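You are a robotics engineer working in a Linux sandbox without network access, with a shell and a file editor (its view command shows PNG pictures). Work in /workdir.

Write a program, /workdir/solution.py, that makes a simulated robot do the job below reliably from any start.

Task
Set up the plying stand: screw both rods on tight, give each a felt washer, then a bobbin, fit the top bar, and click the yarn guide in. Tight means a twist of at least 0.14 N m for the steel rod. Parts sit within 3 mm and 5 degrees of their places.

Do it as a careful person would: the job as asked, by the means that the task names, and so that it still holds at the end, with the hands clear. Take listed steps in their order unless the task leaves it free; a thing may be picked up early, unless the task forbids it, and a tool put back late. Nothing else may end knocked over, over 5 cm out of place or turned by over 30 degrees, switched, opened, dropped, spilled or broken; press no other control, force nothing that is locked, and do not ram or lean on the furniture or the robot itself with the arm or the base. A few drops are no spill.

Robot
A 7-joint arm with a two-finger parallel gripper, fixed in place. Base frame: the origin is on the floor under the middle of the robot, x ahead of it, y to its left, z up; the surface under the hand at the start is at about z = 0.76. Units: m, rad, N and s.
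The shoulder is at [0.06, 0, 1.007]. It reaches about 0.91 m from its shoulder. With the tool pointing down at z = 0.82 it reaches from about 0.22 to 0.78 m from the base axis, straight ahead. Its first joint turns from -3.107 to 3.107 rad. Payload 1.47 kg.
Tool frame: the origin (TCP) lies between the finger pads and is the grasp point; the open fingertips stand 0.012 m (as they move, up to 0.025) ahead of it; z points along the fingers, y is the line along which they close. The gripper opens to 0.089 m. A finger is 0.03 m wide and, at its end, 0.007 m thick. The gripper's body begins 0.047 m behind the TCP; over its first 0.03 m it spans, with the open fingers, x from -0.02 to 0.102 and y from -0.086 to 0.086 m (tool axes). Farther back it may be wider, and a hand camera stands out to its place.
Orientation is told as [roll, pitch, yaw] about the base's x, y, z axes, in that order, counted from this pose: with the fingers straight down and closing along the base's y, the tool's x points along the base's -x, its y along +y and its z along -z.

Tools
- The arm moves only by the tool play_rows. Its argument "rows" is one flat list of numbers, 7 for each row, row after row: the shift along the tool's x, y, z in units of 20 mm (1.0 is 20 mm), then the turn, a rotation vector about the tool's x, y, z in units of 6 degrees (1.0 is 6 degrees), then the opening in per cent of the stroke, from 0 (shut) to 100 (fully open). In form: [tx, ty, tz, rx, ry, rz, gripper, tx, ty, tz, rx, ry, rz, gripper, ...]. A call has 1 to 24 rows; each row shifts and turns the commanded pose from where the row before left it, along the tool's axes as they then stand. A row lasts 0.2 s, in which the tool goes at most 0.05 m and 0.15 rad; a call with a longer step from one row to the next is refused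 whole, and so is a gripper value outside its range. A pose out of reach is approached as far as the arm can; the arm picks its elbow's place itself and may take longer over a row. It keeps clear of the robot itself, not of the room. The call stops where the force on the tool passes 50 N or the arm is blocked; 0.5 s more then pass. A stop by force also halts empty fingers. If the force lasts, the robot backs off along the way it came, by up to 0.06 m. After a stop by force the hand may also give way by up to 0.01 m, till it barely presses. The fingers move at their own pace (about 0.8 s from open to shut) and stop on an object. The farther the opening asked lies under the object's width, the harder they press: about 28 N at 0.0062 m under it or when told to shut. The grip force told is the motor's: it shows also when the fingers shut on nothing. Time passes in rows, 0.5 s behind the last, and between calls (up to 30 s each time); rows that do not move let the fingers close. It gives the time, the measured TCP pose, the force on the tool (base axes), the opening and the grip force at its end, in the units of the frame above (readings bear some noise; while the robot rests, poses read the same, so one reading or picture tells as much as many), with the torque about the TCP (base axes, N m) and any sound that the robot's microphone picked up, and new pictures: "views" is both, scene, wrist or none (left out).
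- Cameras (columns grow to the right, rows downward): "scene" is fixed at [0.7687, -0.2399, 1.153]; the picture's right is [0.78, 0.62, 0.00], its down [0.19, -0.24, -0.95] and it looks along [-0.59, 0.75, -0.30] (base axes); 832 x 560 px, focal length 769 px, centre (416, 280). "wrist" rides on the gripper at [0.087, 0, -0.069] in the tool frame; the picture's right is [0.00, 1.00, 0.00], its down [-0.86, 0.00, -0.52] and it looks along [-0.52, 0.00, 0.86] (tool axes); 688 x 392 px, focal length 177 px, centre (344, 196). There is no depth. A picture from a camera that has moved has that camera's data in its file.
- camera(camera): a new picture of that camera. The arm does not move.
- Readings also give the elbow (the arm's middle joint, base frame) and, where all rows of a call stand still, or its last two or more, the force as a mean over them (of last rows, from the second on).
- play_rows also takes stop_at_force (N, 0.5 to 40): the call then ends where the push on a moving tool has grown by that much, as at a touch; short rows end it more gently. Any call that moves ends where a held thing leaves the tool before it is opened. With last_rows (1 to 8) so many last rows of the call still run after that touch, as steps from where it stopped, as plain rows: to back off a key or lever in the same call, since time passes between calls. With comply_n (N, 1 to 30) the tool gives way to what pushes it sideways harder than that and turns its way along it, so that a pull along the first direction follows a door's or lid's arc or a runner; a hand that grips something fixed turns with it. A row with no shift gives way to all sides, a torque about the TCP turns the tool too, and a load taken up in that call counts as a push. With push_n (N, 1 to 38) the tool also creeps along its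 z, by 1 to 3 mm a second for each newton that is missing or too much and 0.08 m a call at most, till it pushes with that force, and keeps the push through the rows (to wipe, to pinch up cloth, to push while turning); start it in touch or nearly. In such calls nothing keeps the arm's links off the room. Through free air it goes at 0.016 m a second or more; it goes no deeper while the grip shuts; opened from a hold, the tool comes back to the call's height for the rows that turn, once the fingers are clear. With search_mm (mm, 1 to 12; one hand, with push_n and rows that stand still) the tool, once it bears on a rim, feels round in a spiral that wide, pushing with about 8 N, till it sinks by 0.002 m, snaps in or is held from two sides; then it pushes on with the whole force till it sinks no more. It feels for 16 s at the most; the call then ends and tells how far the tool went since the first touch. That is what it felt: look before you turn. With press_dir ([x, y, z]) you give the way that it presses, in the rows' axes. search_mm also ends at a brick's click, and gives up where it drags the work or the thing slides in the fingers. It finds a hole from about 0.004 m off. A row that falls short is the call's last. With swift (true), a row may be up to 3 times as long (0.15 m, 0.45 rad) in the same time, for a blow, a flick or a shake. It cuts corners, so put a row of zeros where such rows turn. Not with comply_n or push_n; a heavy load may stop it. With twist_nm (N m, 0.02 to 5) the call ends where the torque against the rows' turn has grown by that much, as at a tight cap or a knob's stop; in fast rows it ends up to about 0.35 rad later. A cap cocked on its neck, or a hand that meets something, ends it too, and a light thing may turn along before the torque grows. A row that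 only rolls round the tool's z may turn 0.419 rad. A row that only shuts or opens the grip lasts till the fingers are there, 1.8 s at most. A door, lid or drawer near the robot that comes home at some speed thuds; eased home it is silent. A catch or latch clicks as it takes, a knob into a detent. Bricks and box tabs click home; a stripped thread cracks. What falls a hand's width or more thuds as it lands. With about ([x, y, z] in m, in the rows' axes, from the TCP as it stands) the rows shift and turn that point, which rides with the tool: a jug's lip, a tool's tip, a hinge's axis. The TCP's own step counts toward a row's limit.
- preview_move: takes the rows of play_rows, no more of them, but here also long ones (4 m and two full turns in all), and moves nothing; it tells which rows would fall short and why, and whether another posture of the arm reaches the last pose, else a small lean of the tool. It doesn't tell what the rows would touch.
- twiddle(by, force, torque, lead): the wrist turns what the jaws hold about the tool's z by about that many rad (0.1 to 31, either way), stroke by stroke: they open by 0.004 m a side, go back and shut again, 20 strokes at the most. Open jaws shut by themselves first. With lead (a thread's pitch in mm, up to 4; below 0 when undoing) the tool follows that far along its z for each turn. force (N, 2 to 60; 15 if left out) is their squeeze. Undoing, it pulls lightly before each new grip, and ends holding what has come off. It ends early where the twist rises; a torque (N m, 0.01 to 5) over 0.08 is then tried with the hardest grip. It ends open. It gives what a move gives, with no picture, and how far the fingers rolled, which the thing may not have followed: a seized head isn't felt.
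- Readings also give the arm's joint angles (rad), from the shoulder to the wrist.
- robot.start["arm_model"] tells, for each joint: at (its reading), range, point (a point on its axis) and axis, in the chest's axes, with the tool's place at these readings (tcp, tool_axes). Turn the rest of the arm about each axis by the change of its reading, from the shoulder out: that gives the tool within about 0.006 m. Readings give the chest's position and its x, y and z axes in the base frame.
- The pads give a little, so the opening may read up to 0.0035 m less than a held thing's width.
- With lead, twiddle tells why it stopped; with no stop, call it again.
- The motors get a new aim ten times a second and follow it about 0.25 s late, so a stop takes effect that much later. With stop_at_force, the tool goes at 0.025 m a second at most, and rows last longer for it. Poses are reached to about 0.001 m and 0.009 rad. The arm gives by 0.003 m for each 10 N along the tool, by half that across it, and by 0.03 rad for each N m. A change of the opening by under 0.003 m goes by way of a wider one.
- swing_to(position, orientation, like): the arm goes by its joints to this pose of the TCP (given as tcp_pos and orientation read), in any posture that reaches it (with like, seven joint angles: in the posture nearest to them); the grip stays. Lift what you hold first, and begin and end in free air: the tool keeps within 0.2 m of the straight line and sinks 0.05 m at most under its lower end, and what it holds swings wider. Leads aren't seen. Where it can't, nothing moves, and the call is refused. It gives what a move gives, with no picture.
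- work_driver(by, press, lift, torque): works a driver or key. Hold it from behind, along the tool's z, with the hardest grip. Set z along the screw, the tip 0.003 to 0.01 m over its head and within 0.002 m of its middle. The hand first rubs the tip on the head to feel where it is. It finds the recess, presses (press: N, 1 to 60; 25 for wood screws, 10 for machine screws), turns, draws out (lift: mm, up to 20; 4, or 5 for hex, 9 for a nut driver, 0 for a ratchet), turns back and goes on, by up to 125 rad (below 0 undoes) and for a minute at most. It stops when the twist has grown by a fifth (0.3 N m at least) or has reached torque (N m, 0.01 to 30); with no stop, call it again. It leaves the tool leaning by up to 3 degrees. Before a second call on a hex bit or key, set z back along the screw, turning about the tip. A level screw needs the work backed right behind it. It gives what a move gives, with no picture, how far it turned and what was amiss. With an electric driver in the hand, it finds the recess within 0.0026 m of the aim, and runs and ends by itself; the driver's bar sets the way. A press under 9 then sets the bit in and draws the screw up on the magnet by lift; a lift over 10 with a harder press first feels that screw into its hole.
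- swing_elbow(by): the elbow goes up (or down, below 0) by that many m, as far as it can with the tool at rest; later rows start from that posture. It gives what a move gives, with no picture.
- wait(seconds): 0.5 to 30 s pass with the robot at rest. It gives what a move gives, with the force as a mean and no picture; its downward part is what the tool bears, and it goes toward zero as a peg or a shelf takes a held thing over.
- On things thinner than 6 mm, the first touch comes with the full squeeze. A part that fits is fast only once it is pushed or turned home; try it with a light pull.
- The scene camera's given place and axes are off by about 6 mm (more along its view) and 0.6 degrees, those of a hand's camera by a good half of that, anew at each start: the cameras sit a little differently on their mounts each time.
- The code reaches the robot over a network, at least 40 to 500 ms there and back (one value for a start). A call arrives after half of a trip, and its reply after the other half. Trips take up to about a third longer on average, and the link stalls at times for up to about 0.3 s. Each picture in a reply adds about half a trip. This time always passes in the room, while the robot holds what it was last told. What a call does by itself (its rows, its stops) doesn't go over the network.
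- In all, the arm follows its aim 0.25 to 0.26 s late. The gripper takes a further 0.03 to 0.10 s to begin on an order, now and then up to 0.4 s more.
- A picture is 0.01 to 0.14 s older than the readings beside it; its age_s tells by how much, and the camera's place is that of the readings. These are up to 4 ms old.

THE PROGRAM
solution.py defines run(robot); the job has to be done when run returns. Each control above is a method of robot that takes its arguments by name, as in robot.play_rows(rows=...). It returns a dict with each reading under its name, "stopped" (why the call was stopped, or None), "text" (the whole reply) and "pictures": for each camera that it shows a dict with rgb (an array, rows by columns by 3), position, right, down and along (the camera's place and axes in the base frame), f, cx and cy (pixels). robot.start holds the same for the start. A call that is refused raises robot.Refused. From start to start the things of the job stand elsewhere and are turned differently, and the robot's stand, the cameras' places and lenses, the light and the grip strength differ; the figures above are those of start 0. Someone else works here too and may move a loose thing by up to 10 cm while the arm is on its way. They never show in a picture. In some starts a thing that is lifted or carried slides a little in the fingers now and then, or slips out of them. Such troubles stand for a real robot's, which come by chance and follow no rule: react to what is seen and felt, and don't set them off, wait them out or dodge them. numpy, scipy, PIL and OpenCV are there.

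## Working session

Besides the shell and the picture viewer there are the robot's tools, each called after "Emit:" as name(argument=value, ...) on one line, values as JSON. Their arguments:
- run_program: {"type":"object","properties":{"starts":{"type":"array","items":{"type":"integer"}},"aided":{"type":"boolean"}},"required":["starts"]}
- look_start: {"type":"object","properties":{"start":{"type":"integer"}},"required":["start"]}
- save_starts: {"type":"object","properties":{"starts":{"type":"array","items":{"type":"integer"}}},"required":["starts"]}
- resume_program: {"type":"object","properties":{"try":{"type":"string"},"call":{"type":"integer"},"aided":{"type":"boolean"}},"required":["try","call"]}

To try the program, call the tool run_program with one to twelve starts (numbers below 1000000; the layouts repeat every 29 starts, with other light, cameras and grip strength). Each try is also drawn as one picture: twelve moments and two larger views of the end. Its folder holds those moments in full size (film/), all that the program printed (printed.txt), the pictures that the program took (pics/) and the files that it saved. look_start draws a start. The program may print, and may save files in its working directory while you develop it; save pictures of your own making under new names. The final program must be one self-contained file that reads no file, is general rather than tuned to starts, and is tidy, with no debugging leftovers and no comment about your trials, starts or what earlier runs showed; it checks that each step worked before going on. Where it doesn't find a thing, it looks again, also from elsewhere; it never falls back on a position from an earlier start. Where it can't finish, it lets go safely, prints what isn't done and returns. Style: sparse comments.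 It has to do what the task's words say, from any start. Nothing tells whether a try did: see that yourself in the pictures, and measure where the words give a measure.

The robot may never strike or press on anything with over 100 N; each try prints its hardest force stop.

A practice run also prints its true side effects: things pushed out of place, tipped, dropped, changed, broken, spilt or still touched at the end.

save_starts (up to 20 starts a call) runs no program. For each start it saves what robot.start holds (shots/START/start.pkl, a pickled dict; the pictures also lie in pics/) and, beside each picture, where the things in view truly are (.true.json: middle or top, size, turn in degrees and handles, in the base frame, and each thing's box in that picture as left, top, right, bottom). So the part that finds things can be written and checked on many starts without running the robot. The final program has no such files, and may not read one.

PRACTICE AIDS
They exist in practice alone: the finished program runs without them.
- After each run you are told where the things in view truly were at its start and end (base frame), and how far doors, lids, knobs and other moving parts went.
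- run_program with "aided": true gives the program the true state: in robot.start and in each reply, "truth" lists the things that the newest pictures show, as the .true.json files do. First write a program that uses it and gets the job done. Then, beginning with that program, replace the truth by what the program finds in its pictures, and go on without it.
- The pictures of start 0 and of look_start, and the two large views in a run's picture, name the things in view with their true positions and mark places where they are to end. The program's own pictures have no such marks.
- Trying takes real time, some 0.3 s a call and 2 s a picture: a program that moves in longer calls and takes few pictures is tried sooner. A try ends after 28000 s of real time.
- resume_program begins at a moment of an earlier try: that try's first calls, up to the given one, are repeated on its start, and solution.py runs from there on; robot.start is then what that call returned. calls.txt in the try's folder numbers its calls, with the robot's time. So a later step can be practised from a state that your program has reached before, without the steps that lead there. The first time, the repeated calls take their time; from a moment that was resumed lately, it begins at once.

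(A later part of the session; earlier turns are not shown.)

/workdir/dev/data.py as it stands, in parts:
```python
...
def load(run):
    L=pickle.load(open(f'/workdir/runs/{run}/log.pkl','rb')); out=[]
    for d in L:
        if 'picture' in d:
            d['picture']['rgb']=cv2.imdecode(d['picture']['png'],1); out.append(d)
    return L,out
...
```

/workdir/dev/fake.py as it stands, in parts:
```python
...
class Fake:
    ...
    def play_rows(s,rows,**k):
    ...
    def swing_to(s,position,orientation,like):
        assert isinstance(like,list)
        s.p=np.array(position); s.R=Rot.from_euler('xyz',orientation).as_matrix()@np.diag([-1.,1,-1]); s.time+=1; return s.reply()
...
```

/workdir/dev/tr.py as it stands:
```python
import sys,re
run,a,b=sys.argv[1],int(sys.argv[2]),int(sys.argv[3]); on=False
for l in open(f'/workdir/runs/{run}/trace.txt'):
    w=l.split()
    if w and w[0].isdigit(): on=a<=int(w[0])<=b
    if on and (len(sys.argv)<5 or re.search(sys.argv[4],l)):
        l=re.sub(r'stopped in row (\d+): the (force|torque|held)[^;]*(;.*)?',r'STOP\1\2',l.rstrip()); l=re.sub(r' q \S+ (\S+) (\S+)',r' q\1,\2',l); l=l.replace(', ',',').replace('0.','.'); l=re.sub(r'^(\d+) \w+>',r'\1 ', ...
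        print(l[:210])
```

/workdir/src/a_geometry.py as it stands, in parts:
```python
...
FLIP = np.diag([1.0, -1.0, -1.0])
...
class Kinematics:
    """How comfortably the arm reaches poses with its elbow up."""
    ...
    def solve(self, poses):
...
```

```bash
cd /workdir; python3 dev/tr.py 020_start132 378 400; grep -n "##" runs/020_start143/trace.txt | grep -v "##    " | head -4; grep -B6 -A3 "Trouble with a bobbin" runs/020_start143/trace.txt | cut -c1-330;  grep -m1 -B8 -A3 "Trouble with the yarn" runs/020_start143/trace.txt | cut -c1-330
```

```text
378 descend>shift t632 [.4985,.324,1.0464] [-.002,-.005,-1.103] F [-.5,1.0,-.9] .02 gap .0573 q1.508,-1.63
379 present>shift t633 [.4985,.3241,1.0467] [-.004,-.005,-1.103] F [-.1,-.1,-1.7] .01 gap .0573 q1.506,-1.63
380 present>look camera
   ##    bobbinH .72 [ .6 -.4  .5] moved [-.2  .4 -.6] rod .00 [ .8 -.4 -.1] washer .90 [ .8 -.   . ]
381 settle>swing t635 [.498,.3238,1.0406] [-.004,-.005,-1.103] F [-.4,-.1,-.8] .0 gap .0573 q1.524,-1.648
382 descend>shift t641 [.4968,.3231,.9211] [-.002,-.005,-1.103] F [1.0,.6,-1.8] .0 gap .0573 q1.789,-1.724
383 descend>shift t642 [.4974,.3242,.9045] [.0,-.005,-1.103] F [.3,.7,-.5] -.02 gap .0569 q1.81,-1.74 STOP4force
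384 descend>shift t643 [.4975,.3244,.9045] [-.002,-.005,-1.103] F [-.3,.7,.5] .02 gap .0569 q1.806,-1.742 STOP1force
385 release>grip t645 [.4975,.3244,.9045] [-.002,-.005,-1.103] F [-.3,-.1,.1] -.05 gap .076 q1.806,-1.742
386 check_seat>look camera
   ##    base .74 [ .1  .1 -. ] bobbin .69 [ 1.  -.6  .4] rod .00 [ .8 -.3 -.1] washer .00 [.7 .  . ]
387 reach_round>travel t649 [.4983,.3231,.9982] [-.002,-.005,-1.103] F [.2,.7,.0] .02 gap .076 q1.639,-1.682
388 reach_round>travel t655 [.2812,.3564,.999] [.002,.171,2.382] F [1.0,.1,-.1] .02 gap .0361 q1.976,.798
389 reach_round>travel t656 [.2804,.3589,.8828] [.002,.173,2.384] F [-.6,-.7,.5] .0 gap .0361 q2.18,.881 out of reach,approached as far as the arm can: row 4 (row 4: the arm
   ## Trouble with the top bar: the hand did not get to its place.
390 survey>travel t658 [.28,.3562,1.0081] [.0,.173,2.382] F [-.3,.0,.5] -.02 gap .0361 q1.958,.796
391 survey>travel t663 [.4786,.2755,1.0991] [-.002,.351,-1.337] F [-.5,1.3,-.3] .0 gap .0361 q1.618,-1.936
392 settle>swing t664 [.4774,.2751,1.0993] [-.002,.355,-1.339] F [.0,.3,-.3] .01 gap .0361 q1.63,-1.916
393 survey camera
394 survey>travel t666 [.3907,.3349,1.1003] [.007,.347,-2.348] F [-.2,.6,-.6] -.01 gap .0361 q1.958,-.862
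395 REFUSED swing_to it found no way there; nothing moved
   ## Giving up: it found no way there; nothing moved.
396 travel t667 [.3906,.3338,1.1003] [-.002,.352,-2.351] F [.8,-.5,-.1] .02 gap .0361 q1.967,-.866
397 REFUSED swing_to it found no way there; nothing moved
   ## Trouble in leaving the work: it found no way there; nothing moved.
   ## Not done: the top bar,the yarn guide
   ##   wall 1445 cpu 109
399:   ## Trouble with a bobbin: the arm was stopped on its way.
485:   ## Trouble with the yarn guide: the arm was stopped on its way.
497:   ## Trouble with the yarn guide: no way to take the guide to its place.
507:   ## Trouble with the yarn guide: no way to take the guide to its place.
358 pick>reach_round>shift t782 [0.2618, 0.6108, 0.8533] [-0.002, 0.002, -2.238] F [1.5, -0.7, 1.3] 0.02 gap 0.0757 q 0.325 1.367 0.478
359 pick>shut>grip t784 [0.2617, 0.6115, 0.8538] [-0.003, 0.002, -2.239] F [0.2, 0.0, 0.3] 0.05 gap 0.0575 q 0.325 1.363 0.48
360 fit>pick>shift t786 [0.262, 0.6122, 0.8832] [-0.003, 0.002, -2.237] F [-0.4, -0.2, -1.3] -0.01 gap 0.0575 q 0.332 1.323 0.471
361 fit>pick>look camera
   ##    base 0.69 [-0.4 -0.5 -0. ] bobbinH 0.84 [ 0.4 -0.1  0.2] moved [-0.3  0.9 -0. ]
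362 insert>present>travel t790 [0.2629, 0.6127, 1.0722] [-0.009, 0.005, -2.238] F [0.1, 0.1, -0.7] 0.0 gap 0.0001 q 0.302 0.525 0.408 heard: thud stopped in row 6: the held thing left the tool; the commanded pose is 
   ## Trouble with a bobbin: the arm was stopped on its way.
363 recover>let_go>grip t792 [0.2634, 0.6129, 1.0732] [-0.008, 0.007, -2.237] F [-0.6, 0.7, 0.5] 0.0 gap 0.0758 q 0.302 0.525 0.408
364 recover>survey>travel t795 [0.4811, 0.2693, 1.0984] [0.0, 0.356, -1.355] F [-0.9, -0.3, -0.6] 0.0 gap 0.0758 q 0.164 1.724 -1.442
365 travel>settle>swing t796 [0.4827, 0.268, 1.0999] [0.0, 0.354, -1.358] F [-0.4, 0.3, -0.7] 0.0 gap 0.0758 q 0.162 1.716 -1.438
427 pick>reach_round>look camera
   ##    guide 0.79 [-0.3 -1.1  0.3]
428 pick>shut>grip t935 [0.5674, 0.2241, 0.8511] [-0.002, -0.175, -2.471] F [0.2, 0.1, 0.0] -0.01 gap 0.0192 q 0.752 1.609 0.065
429 fit>pick>shift t936 [0.5676, 0.2242, 0.8823] [-0.002, -0.175, -2.471] F [-0.4, 0.4, -0.1] 0.0 gap 0.0192 q 0.766 1.573 0.044
430 fit>pick>look camera
   ##    guideH 0.82 [0.3 0.1 0.3] moved [0.5 0.2 0.2]
431 insert>present>travel t940 [0.5655, 0.2245, 1.0666] [-0.002, -0.175, -2.47] F [-0.8, -0.5, 0.8] -0.03 gap 0.0192 q 0.764 1.098 -0.042
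432 insert>present>travel t944 [0.4732, 0.489, 1.0521] [0.002, -0.171, 1.99] F [0.0, 0.4, -3.1] 0.0 gap 0.0 q 0.536 1.037 2.098 heard: thud stopped in row 18: the held thing left the tool; the commanded pose is
   ## Trouble with the yarn guide: the arm was stopped on its way.
433 recover>let_go>grip t946 [0.4737, 0.4886, 1.0557] [-0.004, -0.172, 1.991] F [-0.8, 0.5, -0.6] 0.0 gap 0.0309 q 0.538 1.031 2.096
434 recover>survey>travel t951 [0.4844, 0.275, 1.098] [0.005, 0.331, -1.469] F [-1.2, 0.8, 0.3] 0.0 gap 0.0309 q 0.691 1.742 -1.312
435 recover>survey>travel t952 [0.4819, 0.2676, 1.0995] [-0.002, 0.354, -1.358] F [-0.6, 0.1, 1.0] -0.03 gap 0.0309 q 0.675 1.719 -1.442
```

```bash
cd /workdir; python3 - <<'EOF'
import pickle,numpy as np
L=pickle.load(open('/workdir/runs/020_start132/log.pkl','rb'))
for d in L:
    if d['n'] in (388,389,394,396): print(d['n'],d['text'],'\n')
EOF
grep -h "left the tool" runs/0{15,16,20}*/trace.txt | cut -c1-150; for r in runs/020*; do echo $r $(grep -c "out of reach" $r/trace.txt) $(grep -c "leant" $r/trace.txt) $(awk '{for(i=1;i<NF;i++) if($i=="q" && ($(i+1)>m||-$(i+1)>m)) m=($(i+1)>0?$(i+1):-$(i+1))} END{print m}' $r/trace.txt); done
```

```text
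388 time: 654.9
tcp_pos: [0.2812, 0.3564, 0.999]
orientation: [0.002, 0.171, 2.382]
ft_force: [1.0, 0.1, -0.1]
ft_torque: [0.03, 0.03, 0.02]
finger_gap: 0.0361
gripper_force: 0.0
joint angles: [-1.019, -1.716, 0.85, 1.976, 1.241, 2.176, 0.798]
elbow: [-0.0587, 0.2723, 0.9982]
joints allow a turn about the tool's z of: [2.269, -0.175]
chest position: [-0.0001, -0.0001, 1.007]
chest axes: [[1.0, 0.0, 0.0], [0.0, 1.0, 0.0], [0.0, 0.0, 1.0]] 

389 time: 656.2
tcp_pos: [0.2804, 0.3589, 0.8828]
orientation: [0.002, 0.173, 2.384]
ft_force: [-0.6, -0.7, 0.5]
ft_torque: [0.0, -0.01, 0.0]
finger_gap: 0.0361
gripper_force: 0.0
joint angles: [-0.845, -1.895, 1.103, 2.18, 1.431, 2.03, 0.881]
elbow: [-0.0936, 0.2434, 0.935]
out of reach, approached as far as the arm can: row 4 (row 4: the arm would meet the robot's body; short by 0.022 m and 0.0 rad)
joints allow a turn about the tool's z of: [2.094, 0.0]
chest position: [-0.0001, -0.0001, 1.007]
chest axes: [[1.0, 0.0, 0.0], [0.0, 1.0, 0.0], [0.0, 0.0, 1.0]] 

394 time: 666.5
tcp_pos: [0.3907, 0.3349, 1.1003]
orientation: [0.007, 0.347, -2.348]
ft_force: [-0.2, 0.6, -0.6]
ft_torque: [0.01, 0.03, -0.01]
finger_gap: 0.0361
gripper_force: 0.2
joint angles: [-1.164, -1.391, 0.826, 1.958, 1.356, 1.941, -0.862]
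elbow: [-0.0159, 0.2755, 1.0934]
joints allow a turn about the tool's z of: [3.84, -0.175]
chest position: [-0.0001, -0.0001, 1.007]
chest axes: [[1.0, 0.0, -0.0001], [0.0, 1.0, 0.0], [0.0001, 0.0, 1.0]] 

396 time: 667.4
tcp_pos: [0.3906, 0.3338, 1.1003]
orientation: [-0.002, 0.352, -2.351]
ft_force: [0.8, -0.5, -0.1]
ft_torque: [-0.01, -0.02, 0.02]
finger_gap: 0.0361
gripper_force: 0.1
joint angles: [-1.162, -1.389, 0.826, 1.967, 1.36, 1.939, -0.866]
elbow: [-0.0165, 0.2748, 1.0966]
joints allow a turn about the tool's z of: [3.84, -0.175]
chest position: [-0.0001, -0.0001, 1.007]
chest axes: [[1.0, 0.0, 0.0], [0.0, 1.0, 0.0], [0.0, 0.0, 1.0]] 

374 insert>present>travel t659 [0.4043, 0.4081, 1.0831] [0.002, 0.487, -0.696] F [0.3, -1.1, 0.0] -0.01 gap 0.0 q 0.689 1.475 -1.71 heard: thud stoppe
496 fit>pick>shift t710 [0.187, 0.6946, 0.889] [0.0, 0.207, -1.753] F [-0.3, 0.7, 0.1] -0.04 gap 0.0 q 0.389 1.248 0.168 stopped in row 4: the held th
510 insert>present>travel t782 [0.4035, 0.4272, 1.0509] [0.021, -0.173, 2.075] F [-0.1, -0.3, -3.4] 0.02 gap 0.0 q 0.398 1.566 1.909 heard: thud stopp
362 insert>present>travel t790 [0.2629, 0.6127, 1.0722] [-0.009, 0.005, -2.238] F [0.1, 0.1, -0.7] 0.0 gap 0.0001 q 0.302 0.525 0.408 heard: thud stop
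432 insert>present>travel t944 [0.4732, 0.489, 1.0521] [0.002, -0.171, 1.99] F [0.0, 0.4, -3.1] 0.0 gap 0.0 q 0.536 1.037 2.098 heard: thud stopped in
runs/020_start131 0 0 0.84
runs/020_start132 1 0 2.396
runs/020_start133 0 0 1.171
runs/020_start134 0 0 1.417
runs/020_start135 0 0 0.859
runs/020_start136 0 0 0.927
runs/020_start137 0 0 0.883
runs/020_start138 0 0 0.833
runs/020_start139 0 0 1.241
runs/020_start140 0 0 1.356
runs/020_start141 0 0 1.133
runs/020_start143 0 0 1.299
```

```bash
cd /workdir; cat dev/held.py; python3 dev/held.py 020 2>&1 | tail -40 | cut -c1-200
```

```text
"""True slide of held parts in the tool frame, and the estimate's error, per look."""
import sys,pickle,glob,numpy as np; sys.path[:0]=['/workdir/dev']
from rl import *
for run in sorted(sum((glob.glob(f'/workdir/runs/{a}*') for a in sys.argv[1:]),[])):
    L=pickle.load(open(run+'/log.pkl','rb')); out=[]; ref=None; prev=None
    for d in L:
        if 'after' not in d: continue
        sc=scene(d,'after'); p=sc.held
        if not p: prev=d; ref=None; continue
        T=tool(d); c=m.apply(sc.frame(p),(0,0,p.height/2)); ts=tget(d['truth'],NAMES[p.kind])
        if not ts: continue
        t=min(ts,key=lambda t:np.linalg.norm(c-t['centre']))
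        if ref is None:
            t0=min(tget(prev['truth'],NAMES[p.kind]),key=lambda u:np.linalg.norm(np.subtract(u['centre'],t['centre'])))
            g=[e for e in L if e['n']<d['n'] and 'shut' in e['stack']][-1]; ref=m.apply(np.linalg.inv(tool([e for e in L if e["n"]==g["n"]+1][0])),t0['centre'])
        s=(m.apply(np.linalg.inv(T),t['centre'])-ref)@p.local[:3,:3]*1000; e=(c-t['centre'])*1000
        if np.abs(s).max()>2.6 or np.linalg.norm(e[:2])>1.8 or abs(e[2])>3: out.append('%d %s slid%s err%s'%(d['n'],p.kind[:3],s.round().astype(int).tolist(),e.round().astype(int).tolist()))
    print(run[-11:],len(out),'; '.join(out[:9]).replace(', ',','))
20_start131 2 331 bar slid[0,-3,-1] err[1,0,0]; 339 bar slid[0,-3,0] err[1,0,-1]
20_start132 0 
20_start133 0 
20_start134 1 112 rod slid[0,0,-3] err[0,0,1]
20_start135 0 
20_start136 0 
20_start137 1 333 bar slid[1,0,-3] err[0,-1,0]
20_start138 0 
20_start139 0 
20_start140 0 
20_start141 0 
20_start143 4 317 was slid[0,0,5] err[1,0,1]; 321 was slid[0,0,5] err[0,1,1]; 386 bob slid[-1,0,-4] err[0,0,0]; 390 bob slid[0,0,-4] err[1,-1,0]
```

```bash
cd /workdir; python3 - <<'EOF'
import pickle,numpy as np,collections
for r in ('132','134'):
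    L=[d for d in pickle.load(open(f'/workdir/runs/020_start{r}/log.pkl','rb')) if 'joint angles' in d]
    print(r,' '.join('%d:%.1f/%.2f'%(d['n'],d['joint angles'][2],d['elbow'][2]) for d in L[::8]))
    C=collections.Counter()
    for a,b in zip(L,L[1:]): C['>'.join(b['stack'][-2:])]+=b['joint angles'][2]-a['joint angles'][2]
    print({k:round(v,2) for k,v in C.items() if abs(v)>.05})
    big=sorted(zip(L,L[1:]),key=lambda p:-abs(p[1]['joint angles'][2]-p[0]['joint angles'][2]))[:5]
    for a,b in big: print(b['n'],b['stack'][-2:],a['joint angles'],b['joint angles'])
EOF
grep -l swing_elbow dev/*.py old/*/*.py old/*.py; grep -h "swing_elbow" runs/*/calls.txt | head -3
```

```text
132 0:0.0/1.30 12:0.2/1.22 22:0.5/1.17 32:-0.3/1.17 40:-0.3/1.22 48:0.6/1.21 56:-0.2/1.22 64:0.6/1.21 72:0.1/1.22 82:0.2/1.18 90:0.2/1.19 98:0.2/1.21 106:0.2/1.22 114:0.2/1.16 122:0.2/1.20 130:0.2/1.21 138:0.2/1.23 146:0.2/1.16 154:0.2/1.19 162:0.2/1.22 173:0.6/1.24 183:0.6/1.25 191:0.6/1.27 199:-0.0/1.27 207:0.6/1.27 215:-0.0/1.27 223:0.6/1.27 232:0.4/1.27 241:0.4/1.26 249:0.4/1.24 257:0.4/1.24 265:0.4/1.27 273:0.4/1.26 281:-0.1/1.22 292:0.2/1.23 303:0.2/1.23 314:0.0/1.22 324:-0.0/1.27 336:0.2/1.23 346:0.5/1.23 356:0.5/1.30 368:2.4/1.16 379:2.1/1.27 389:1.1/0.94
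{'survey>swing': -0.32, 'survey>travel': 1.1, 'settle>swing': -0.14, 'descend>shift': -0.08, 'present>travel': 1.15, 'start_thread>sweep': -1.41, 'run_down>sweep': 0.55}
388 ['reach_round', 'travel'] [-1.59, -0.452, 2.011, 1.639, 0.414, 1.323, -1.682] [-1.019, -1.716, 0.85, 1.976, 1.241, 2.176, 0.798]
364 ['reach_round', 'travel'] [-0.56, -0.482, 1.4, 1.726, 0.176, 1.33, 1.058] [-1.333, -0.85, 2.384, 1.168, 0.553, 1.326, -0.265]
42 ['run_down', 'sweep'] [0.913, 0.599, -0.255, 1.363, 0.15, 1.197, 2.361] [0.318, 0.667, 0.597, 1.349, -0.375, 1.234, -2.243]
47 ['run_down', 'sweep'] [0.89, 0.597, -0.225, 1.365, 0.136, 1.192, 2.37] [0.3, 0.668, 0.621, 1.354, -0.391, 1.236, -2.232]
52 ['run_down', 'sweep'] [0.878, 0.595, -0.208, 1.361, 0.126, 1.194, 2.375] [0.293, 0.674, 0.635, 1.356, -0.401, 1.236, -2.229]
134 0:0.0/1.31 12:0.4/1.22 23:0.5/1.12 32:-0.2/1.13 40:-0.2/1.17 48:0.6/1.16 56:0.6/1.16 64:-0.2/1.17 72:0.1/1.17 82:0.1/1.18 90:0.1/1.19 99:0.2/1.21 110:0.6/1.22 119:-0.2/1.22 127:-0.1/1.25 135:0.6/1.24 143:0.6/1.24 151:-0.1/1.25 159:0.5/1.28 169:0.4/1.23 177:0.4/1.23 186:-0.0/1.22 197:0.5/1.21 207:0.2/1.22 219:0.6/1.25 229:0.8/1.22 241:0.8/1.29 252:0.4/1.20 262:0.3/1.21 273:0.6/1.14 284:0.7/1.26 295:0.4/1.10 306:0.4/1.24 316:0.2/1.24 327:0.6/1.23
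{'survey>swing': -0.2, 'survey>travel': 1.49, 'reach_round>travel': -0.89, 'descend>shift': -0.3, 'pick>shift': 0.07, 'present>travel': 1.45, 'start_thread>sweep': -1.46, 'run_down>sweep': 0.41}
46 ['run_down', 'sweep'] [1.049, 0.836, -0.213, 0.965, 0.159, 1.351, 2.381] [0.649, 0.895, 0.585, 0.955, -0.449, 1.398, -2.267]
41 ['run_down', 'sweep'] [1.054, 0.834, -0.222, 0.969, 0.166, 1.351, 2.375] [0.654, 0.897, 0.574, 0.948, -0.445, 1.401, -2.265]
51 ['run_down', 'sweep'] [1.045, 0.834, -0.206, 0.965, 0.157, 1.356, 2.379] [0.648, 0.897, 0.588, 0.951, -0.452, 1.401, -2.269]
49 ['run_down', 'sweep'] [0.651, 0.894, 0.583, 0.949, -0.449, 1.401, -2.264] [1.047, 0.831, -0.208, 0.97, 0.155, 1.349, 2.381]
61 ['run_down', 'sweep'] [1.044, 0.833, -0.201, 0.969, 0.152, 1.351, 2.382] [0.648, 0.899, 0.59, 0.951, -0.457, 1.4, -2.265]
```

```bash
cd /workdir; grep -n "^38[6-9]\|^ *38[6-9]" runs/020_start132/calls.txt | cut -c1-100; cat > solution.py <<'EOF'
def run(robot):
    def show(d): print(d['time'], d['tcp_pos'], d['orientation'], d['joint angles'], d['elbow'], d['stopped'], [l for l in d['text'].split('\n') if 'elbow' in l or 'reach' in l][1:])
    show(robot.start)
    for by in (0.4, 0.4):
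        show(robot.swing_elbow(by=by))
    d = robot.play_rows(rows=[0,0,1.7,0,0,0,40]*4); show(d)
    show(robot.swing_elbow(by=0.4))
    show(robot.swing_to(position=d['tcp_pos'], orientation=d['orientation'], like=d['joint angles']))
EOF
```

```text
386:386 644.8 s camera
387:387 648.8 s play_rows
388:388 654.9 s play_rows
389:389 656.2 s play_rows
```

Emit:
resume_program(try="020_start132", call=388)

```text
start 132: the program crashed; ended at 662 s after 5 calls; force stops 0; side effects: none; picture: runs/021_start132/film.png
truly, at the start (base frame, m): plying stand base middle [0.498, 0.377, 0.779], turned -108.0 degrees; felt washer middle [0.611, 0.258, 0.789], turned -52.0 degrees; plying bobbin middle [0.192, 0.576, 0.81], turned -131.0 degrees; felt washer middle [0.653, 0.204, 0.789], turned -52.0 degrees; plying bobbin middle [0.375, 0.526, 0.81], turned 148.0 degrees; top bar middle [0.282, 0.358, 0.767], turned -44.0 degrees; steel rod middle [0.661, 0.291, 0.856], turned -52.0 degrees; steel rod middle [0.698, 0.244, 0.856], turned -52.0 degrees; yarn guide middle [0.584, 0.194, 0.81], turned -52.0 degrees
truly, at the end (base frame, m): plying stand base middle [0.498, 0.377, 0.779], turned -108.0 degrees; plying bobbin middle [0.497, 0.325, 0.861], turned -93.0 degrees; plying bobbin middle [0.529, 0.42, 0.861], turned -80.0 degrees; top bar middle [0.282, 0.358, 0.767], turned -44.0 degrees; steel rod middle [0.529, 0.42, 0.867], turned 154.0 degrees; steel rod middle [0.498, 0.325, 0.867], turned 110.0 degrees; yarn guide middle [0.584, 0.194, 0.81], turned -52.0 degrees; parts board middle [0.632, 0.23, 0.775], turned -52.0 degrees; ball winder core middle [0.509, 0.679, 0.807], turned -45.0 degrees
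truly, parts that move: ball winder crank turns from 0 (shut) to 360 (open) degrees: 0 at the start, 0 to 0 on the way, 0 at the end; ball winder chuck turns from 0 (shut) to 360 (open) degrees: 0 at the start, 0 to 0 on the way, 0 at the end; ball winder guide arm turns from 0 (shut) to 75 (open) degrees: 0 at the start, 0 to 0 on the way, 0 at the end
657.9 [0.2815, 0.3564, 0.9967] [0.0, 0.173, 2.381] [-1.019, -1.726, 0.852, 1.983, 1.248, 2.176, 0.799] [-0.0613, 0.2701, 0.9946] None []
658.8 [0.2814, 0.3563, 0.9965] [0.0, 0.173, 2.382] [-1.018, -1.728, 0.852, 1.984, 1.248, 2.175, 0.798] [-0.0613, 0.2701, 0.9946] None ['out of reach, approached as far as the arm can: row 1']
659.6 [0.2814, 0.3563, 0.9966] [0.0, 0.173, 2.382] [-1.018, -1.726, 0.852, 1.983, 1.248, 2.175, 0.798] [-0.0613, 0.2701, 0.9946] None ['out of reach, approached as far as the arm can: row 1']
661.0 [0.2971, 0.3429, 0.8625] [0.002, 0.173, 2.382] [-0.822, -1.857, 1.194, 2.229, 1.433, 1.93, 0.848] [-0.0991, 0.2431, 0.9412] None []
661.8 [0.2974, 0.3425, 0.8628] [0.0, 0.173, 2.382] [-0.822, -1.859, 1.192, 2.231, 1.433, 1.93, 0.848] [-0.0991, 0.2431, 0.9412] None ['out of reach, approached as far as the arm can: row 1']
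Traceback (most recent call last):
  File "solution.py", line 8, in run
    show(robot.swing_to(position=d['tcp_pos'], orientation=d['orientation'], like=d['joint angles']))
         ~~~~~~~~~~~~~~^^^^^^^^^^^^^^^^^^^^^^^^^^^^^^^^^^^^^^^^^^^^^^^^^^^^^^^^^^^^^^^^^^^^^^^^^^^^^
Refused: it found no way there; nothing moved
```

```bash
cd /workdir; python3 - <<'EOF'
import pickle,numpy as np
L=[d for d in pickle.load(open(f'/workdir/runs/020_start132/log.pkl','rb')) if 'joint angles' in d]
for d in L:
    if 345<d['n']<372 or d['n'] in(376,387): print(d['n'],d['stack'][-2:],d['tcp_pos'],d['orientation'],d['joint angles'],d['elbow'])
EOF
cat src/a_geometry.py > solution.py; cat >> solution.py <<'EOF'
import pickle
def run(robot):
    def show(d): print(d['time'], d['tcp_pos'], d['orientation'], d['joint angles'], d['elbow'], d['stopped'], [l for l in d['text'].split('\n') if 'elbow' in l or 'reach' in l][1:])
    show(robot.start); d = robot.start
    show(robot.swing_elbow(by=.4))
    show(robot.swing_elbow(by=.4))
    K = Kinematics(pickle.load(open('/workdir/shots/16/start.pkl', 'rb')) if 'arm_model' not in d else d)
    axes = Rotation.from_euler("xyz", d["orientation"]).as_matrix() @ np.diag([-1.0, 1, -1])
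    pose = np.r_[d["tcp_pos"], Rotation.from_matrix(axes @ FLIP).as_euler("ZXY")]
    q = K.solve(pose[None])[0][0]; print(q.round(2))
    show(robot.swing_to(position=d['tcp_pos'], orientation=d['orientation'], like=q.tolist()))
EOF
```

```text
346 ['descend', 'shift'] [0.5282, 0.4239, 0.9076] [0.005, 0.218, -1.456] [0.319, 0.55, 0.456, 1.567, -0.065, 0.946, -0.951] [0.2375, 0.0825, 1.2307]
347 ['descend', 'shift'] [0.5282, 0.4238, 0.9076] [0.005, 0.218, -1.454] [0.319, 0.55, 0.456, 1.569, -0.065, 0.944, -0.951] [0.2375, 0.0825, 1.2307]
348 ['release', 'grip'] [0.5282, 0.4238, 0.9076] [0.005, 0.218, -1.456] [0.319, 0.55, 0.456, 1.567, -0.066, 0.946, -0.951] [0.2375, 0.0825, 1.2307]
350 ['reach_round', 'travel'] [0.5273, 0.4241, 0.9943] [0.005, 0.218, -1.456] [0.323, 0.489, 0.473, 1.405, -0.045, 1.164, -0.937] [0.2194, 0.0795, 1.2424]
351 ['reach_round', 'travel'] [0.1921, 0.5752, 0.907] [-0.002, 0.005, 0.302] [0.728, 0.595, 0.794, 1.587, -0.447, 1.155, -1.824] [0.1814, 0.1571, 1.2278]
352 ['settle', 'swing'] [0.1921, 0.5761, 0.9061] [0.0, 0.005, 0.302] [0.73, 0.599, 0.792, 1.585, -0.449, 1.154, -1.824] [0.1815, 0.1579, 1.2298]
354 ['survey', 'travel'] [0.1915, 0.5768, 0.9997] [0.0, 0.007, 0.302] [0.749, 0.538, 0.827, 1.391, -0.387, 1.384, -1.866] [0.1654, 0.1481, 1.2403]
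355 ['survey', 'travel'] [0.476, 0.2738, 1.1001] [0.01, 0.354, -1.335] [-0.042, -0.019, 0.461, 1.733, 0.363, 1.361, -1.45] [0.1013, 0.0227, 1.2975]
356 ['settle', 'swing'] [0.4775, 0.2746, 1.0998] [0.0, 0.354, -1.339] [-0.04, -0.005, 0.463, 1.719, 0.358, 1.37, -1.442] [0.1065, 0.0196, 1.2983]
358 ['survey', 'travel'] [0.3905, 0.334, 1.0995] [0.007, 0.346, -2.344] [-0.049, -0.412, 0.695, 2.072, 0.346, 1.061, -0.265] [-0.0194, 0.0381, 1.2931]
359 ['settle', 'swing'] [0.3908, 0.3341, 1.0993] [0.005, 0.347, -2.344] [-0.047, -0.41, 0.693, 2.072, 0.349, 1.061, -0.269] [-0.0202, 0.0373, 1.2903]
361 ['survey', 'travel'] [0.3296, 0.4216, 1.1008] [-0.003, 0.345, 2.913] [-0.569, -0.482, 1.407, 1.719, 0.176, 1.333, 1.061] [-0.0213, 0.1146, 1.2714]
362 ['settle', 'swing'] [0.3294, 0.4207, 1.0999] [-0.005, 0.345, 2.915] [-0.56, -0.482, 1.4, 1.726, 0.176, 1.33, 1.058] [-0.0208, 0.1112, 1.2713]
364 ['reach_round', 'travel'] [0.1947, 0.6427, 0.9058] [0.007, -0.002, -1.775] [-1.333, -0.85, 2.384, 1.168, 0.553, 1.326, -0.265] [0.0338, 0.2461, 1.1714]
365 ['settle', 'swing'] [0.1949, 0.6432, 0.906] [0.0, -0.005, -1.775] [-1.342, -0.853, 2.389, 1.155, 0.559, 1.335, -0.267] [0.0379, 0.2494, 1.169]
367 ['settle', 'swing'] [0.1949, 0.6422, 0.9062] [-0.002, -0.005, -1.775] [-1.339, -0.848, 2.388, 1.164, 0.559, 1.332, -0.269] [0.0388, 0.2461, 1.1731]
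368 ['descend', 'shift'] [0.1945, 0.6413, 0.8525] [0.0, -0.005, -1.775] [-1.318, -0.899, 2.396, 1.248, 0.602, 1.22, -0.298] [0.0299, 0.252, 1.1551]
370 ['shut', 'grip'] [0.1943, 0.6415, 0.8538] [-0.001, 0.003, -1.775] [-1.312, -0.892, 2.393, 1.262, 0.606, 1.208, -0.304] [0.0297, 0.2527, 1.163]
371 ['pick', 'shift'] [0.1948, 0.6412, 0.8833] [-0.003, 0.002, -1.775] [-1.312, -0.866, 2.372, 1.222, 0.59, 1.274, -0.291] [0.0311, 0.2478, 1.1665]
387 ['reach_round', 'travel'] [0.4983, 0.3231, 0.9982] [-0.002, -0.005, -1.103] [-1.59, -0.452, 2.011, 1.639, 0.414, 1.323, -1.682] [0.1118, 0.146, 1.2608]
```

Emit:
resume_program(try="020_start132", call=387)

```text
start 132: the program ran to its end; ended at 658 s after 3 calls; force stops 0; side effects: none; picture: runs/022_start132/film.png
truly, at the start (base frame, m): plying stand base middle [0.498, 0.377, 0.779], turned -108.0 degrees; felt washer middle [0.611, 0.258, 0.789], turned -52.0 degrees; plying bobbin middle [0.192, 0.576, 0.81], turned -131.0 degrees; felt washer middle [0.653, 0.204, 0.789], turned -52.0 degrees; plying bobbin middle [0.375, 0.526, 0.81], turned 148.0 degrees; top bar middle [0.282, 0.358, 0.767], turned -44.0 degrees; steel rod middle [0.661, 0.291, 0.856], turned -52.0 degrees; steel rod middle [0.698, 0.244, 0.856], turned -52.0 degrees; yarn guide middle [0.584, 0.194, 0.81], turned -52.0 degrees
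truly, at the end (base frame, m): plying stand base middle [0.498, 0.377, 0.779], turned -108.0 degrees; plying bobbin middle [0.497, 0.325, 0.861], turned -93.0 degrees; plying bobbin middle [0.529, 0.42, 0.861], turned -80.0 degrees; top bar middle [0.282, 0.358, 0.767], turned -44.0 degrees; steel rod middle [0.529, 0.42, 0.867], turned 154.0 degrees; steel rod middle [0.498, 0.325, 0.867], turned 110.0 degrees; yarn guide middle [0.584, 0.194, 0.81], turned -52.0 degrees; parts board middle [0.632, 0.23, 0.775], turned -52.0 degrees; ball winder crank middle [0.763, 0.311, 0.823], turned to 0.0 degrees (shut 0.0, open 360.0); ball winder chuck middle [0.819, 0.468, 0.811], turned to 0.0 degrees (shut 0.0, open 360.0); ball winder core middle [0.509, 0.679, 0.807], turned -45.0 degrees; ball winder core middle [0.608, 0.665, 0.807], turned -45.0 degrees; ball winder guide arm middle [0.919, 0.411, 0.868], turned to 0.0 degrees (shut 0.0, open 75.0)
truly, parts that move: ball winder crank turns from 0 (shut) to 360 (open) degrees: 0 at the start, 0 to 0 on the way, 0 at the end; ball winder chuck turns from 0 (shut) to 360 (open) degrees: 0 at the start, 0 to 0 on the way, 0 at the end; ball winder guide arm turns from 0 (shut) to 75 (open) degrees: 0 at the start, 0 to 0 on the way, 0 at the end
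651.8 [0.4982, 0.323, 0.9959] [-0.002, -0.005, -1.098] [-1.587, -0.452, 2.011, 1.646, 0.415, 1.316, -1.688] [0.1097, 0.1451, 1.2596] None []
653.1 [0.4983, 0.3232, 0.996] [-0.004, -0.005, -1.1] [-2.032, -0.274, 2.597, 1.656, 0.143, 1.257, -1.504] [0.1394, 0.0991, 1.2739] None ['out of reach, approached as far as the arm can: row 1']
654.0 [0.4983, 0.3231, 0.9959] [-0.004, -0.005, -1.1] [-2.03, -0.274, 2.595, 1.656, 0.143, 1.257, -1.506] [0.1394, 0.0991, 1.2739] None ['out of reach, approached as far as the arm can: row 1']
[ 0.64  0.24  0.    1.66 -0.    1.25 -1.4 ]
657.7 [0.4987, 0.3225, 0.9951] [-0.004, -0.002, -1.1] [0.618, 0.239, 0.021, 1.658, -0.007, 1.248, -1.403] [0.1591, 0.0698, 1.2818] None []
```

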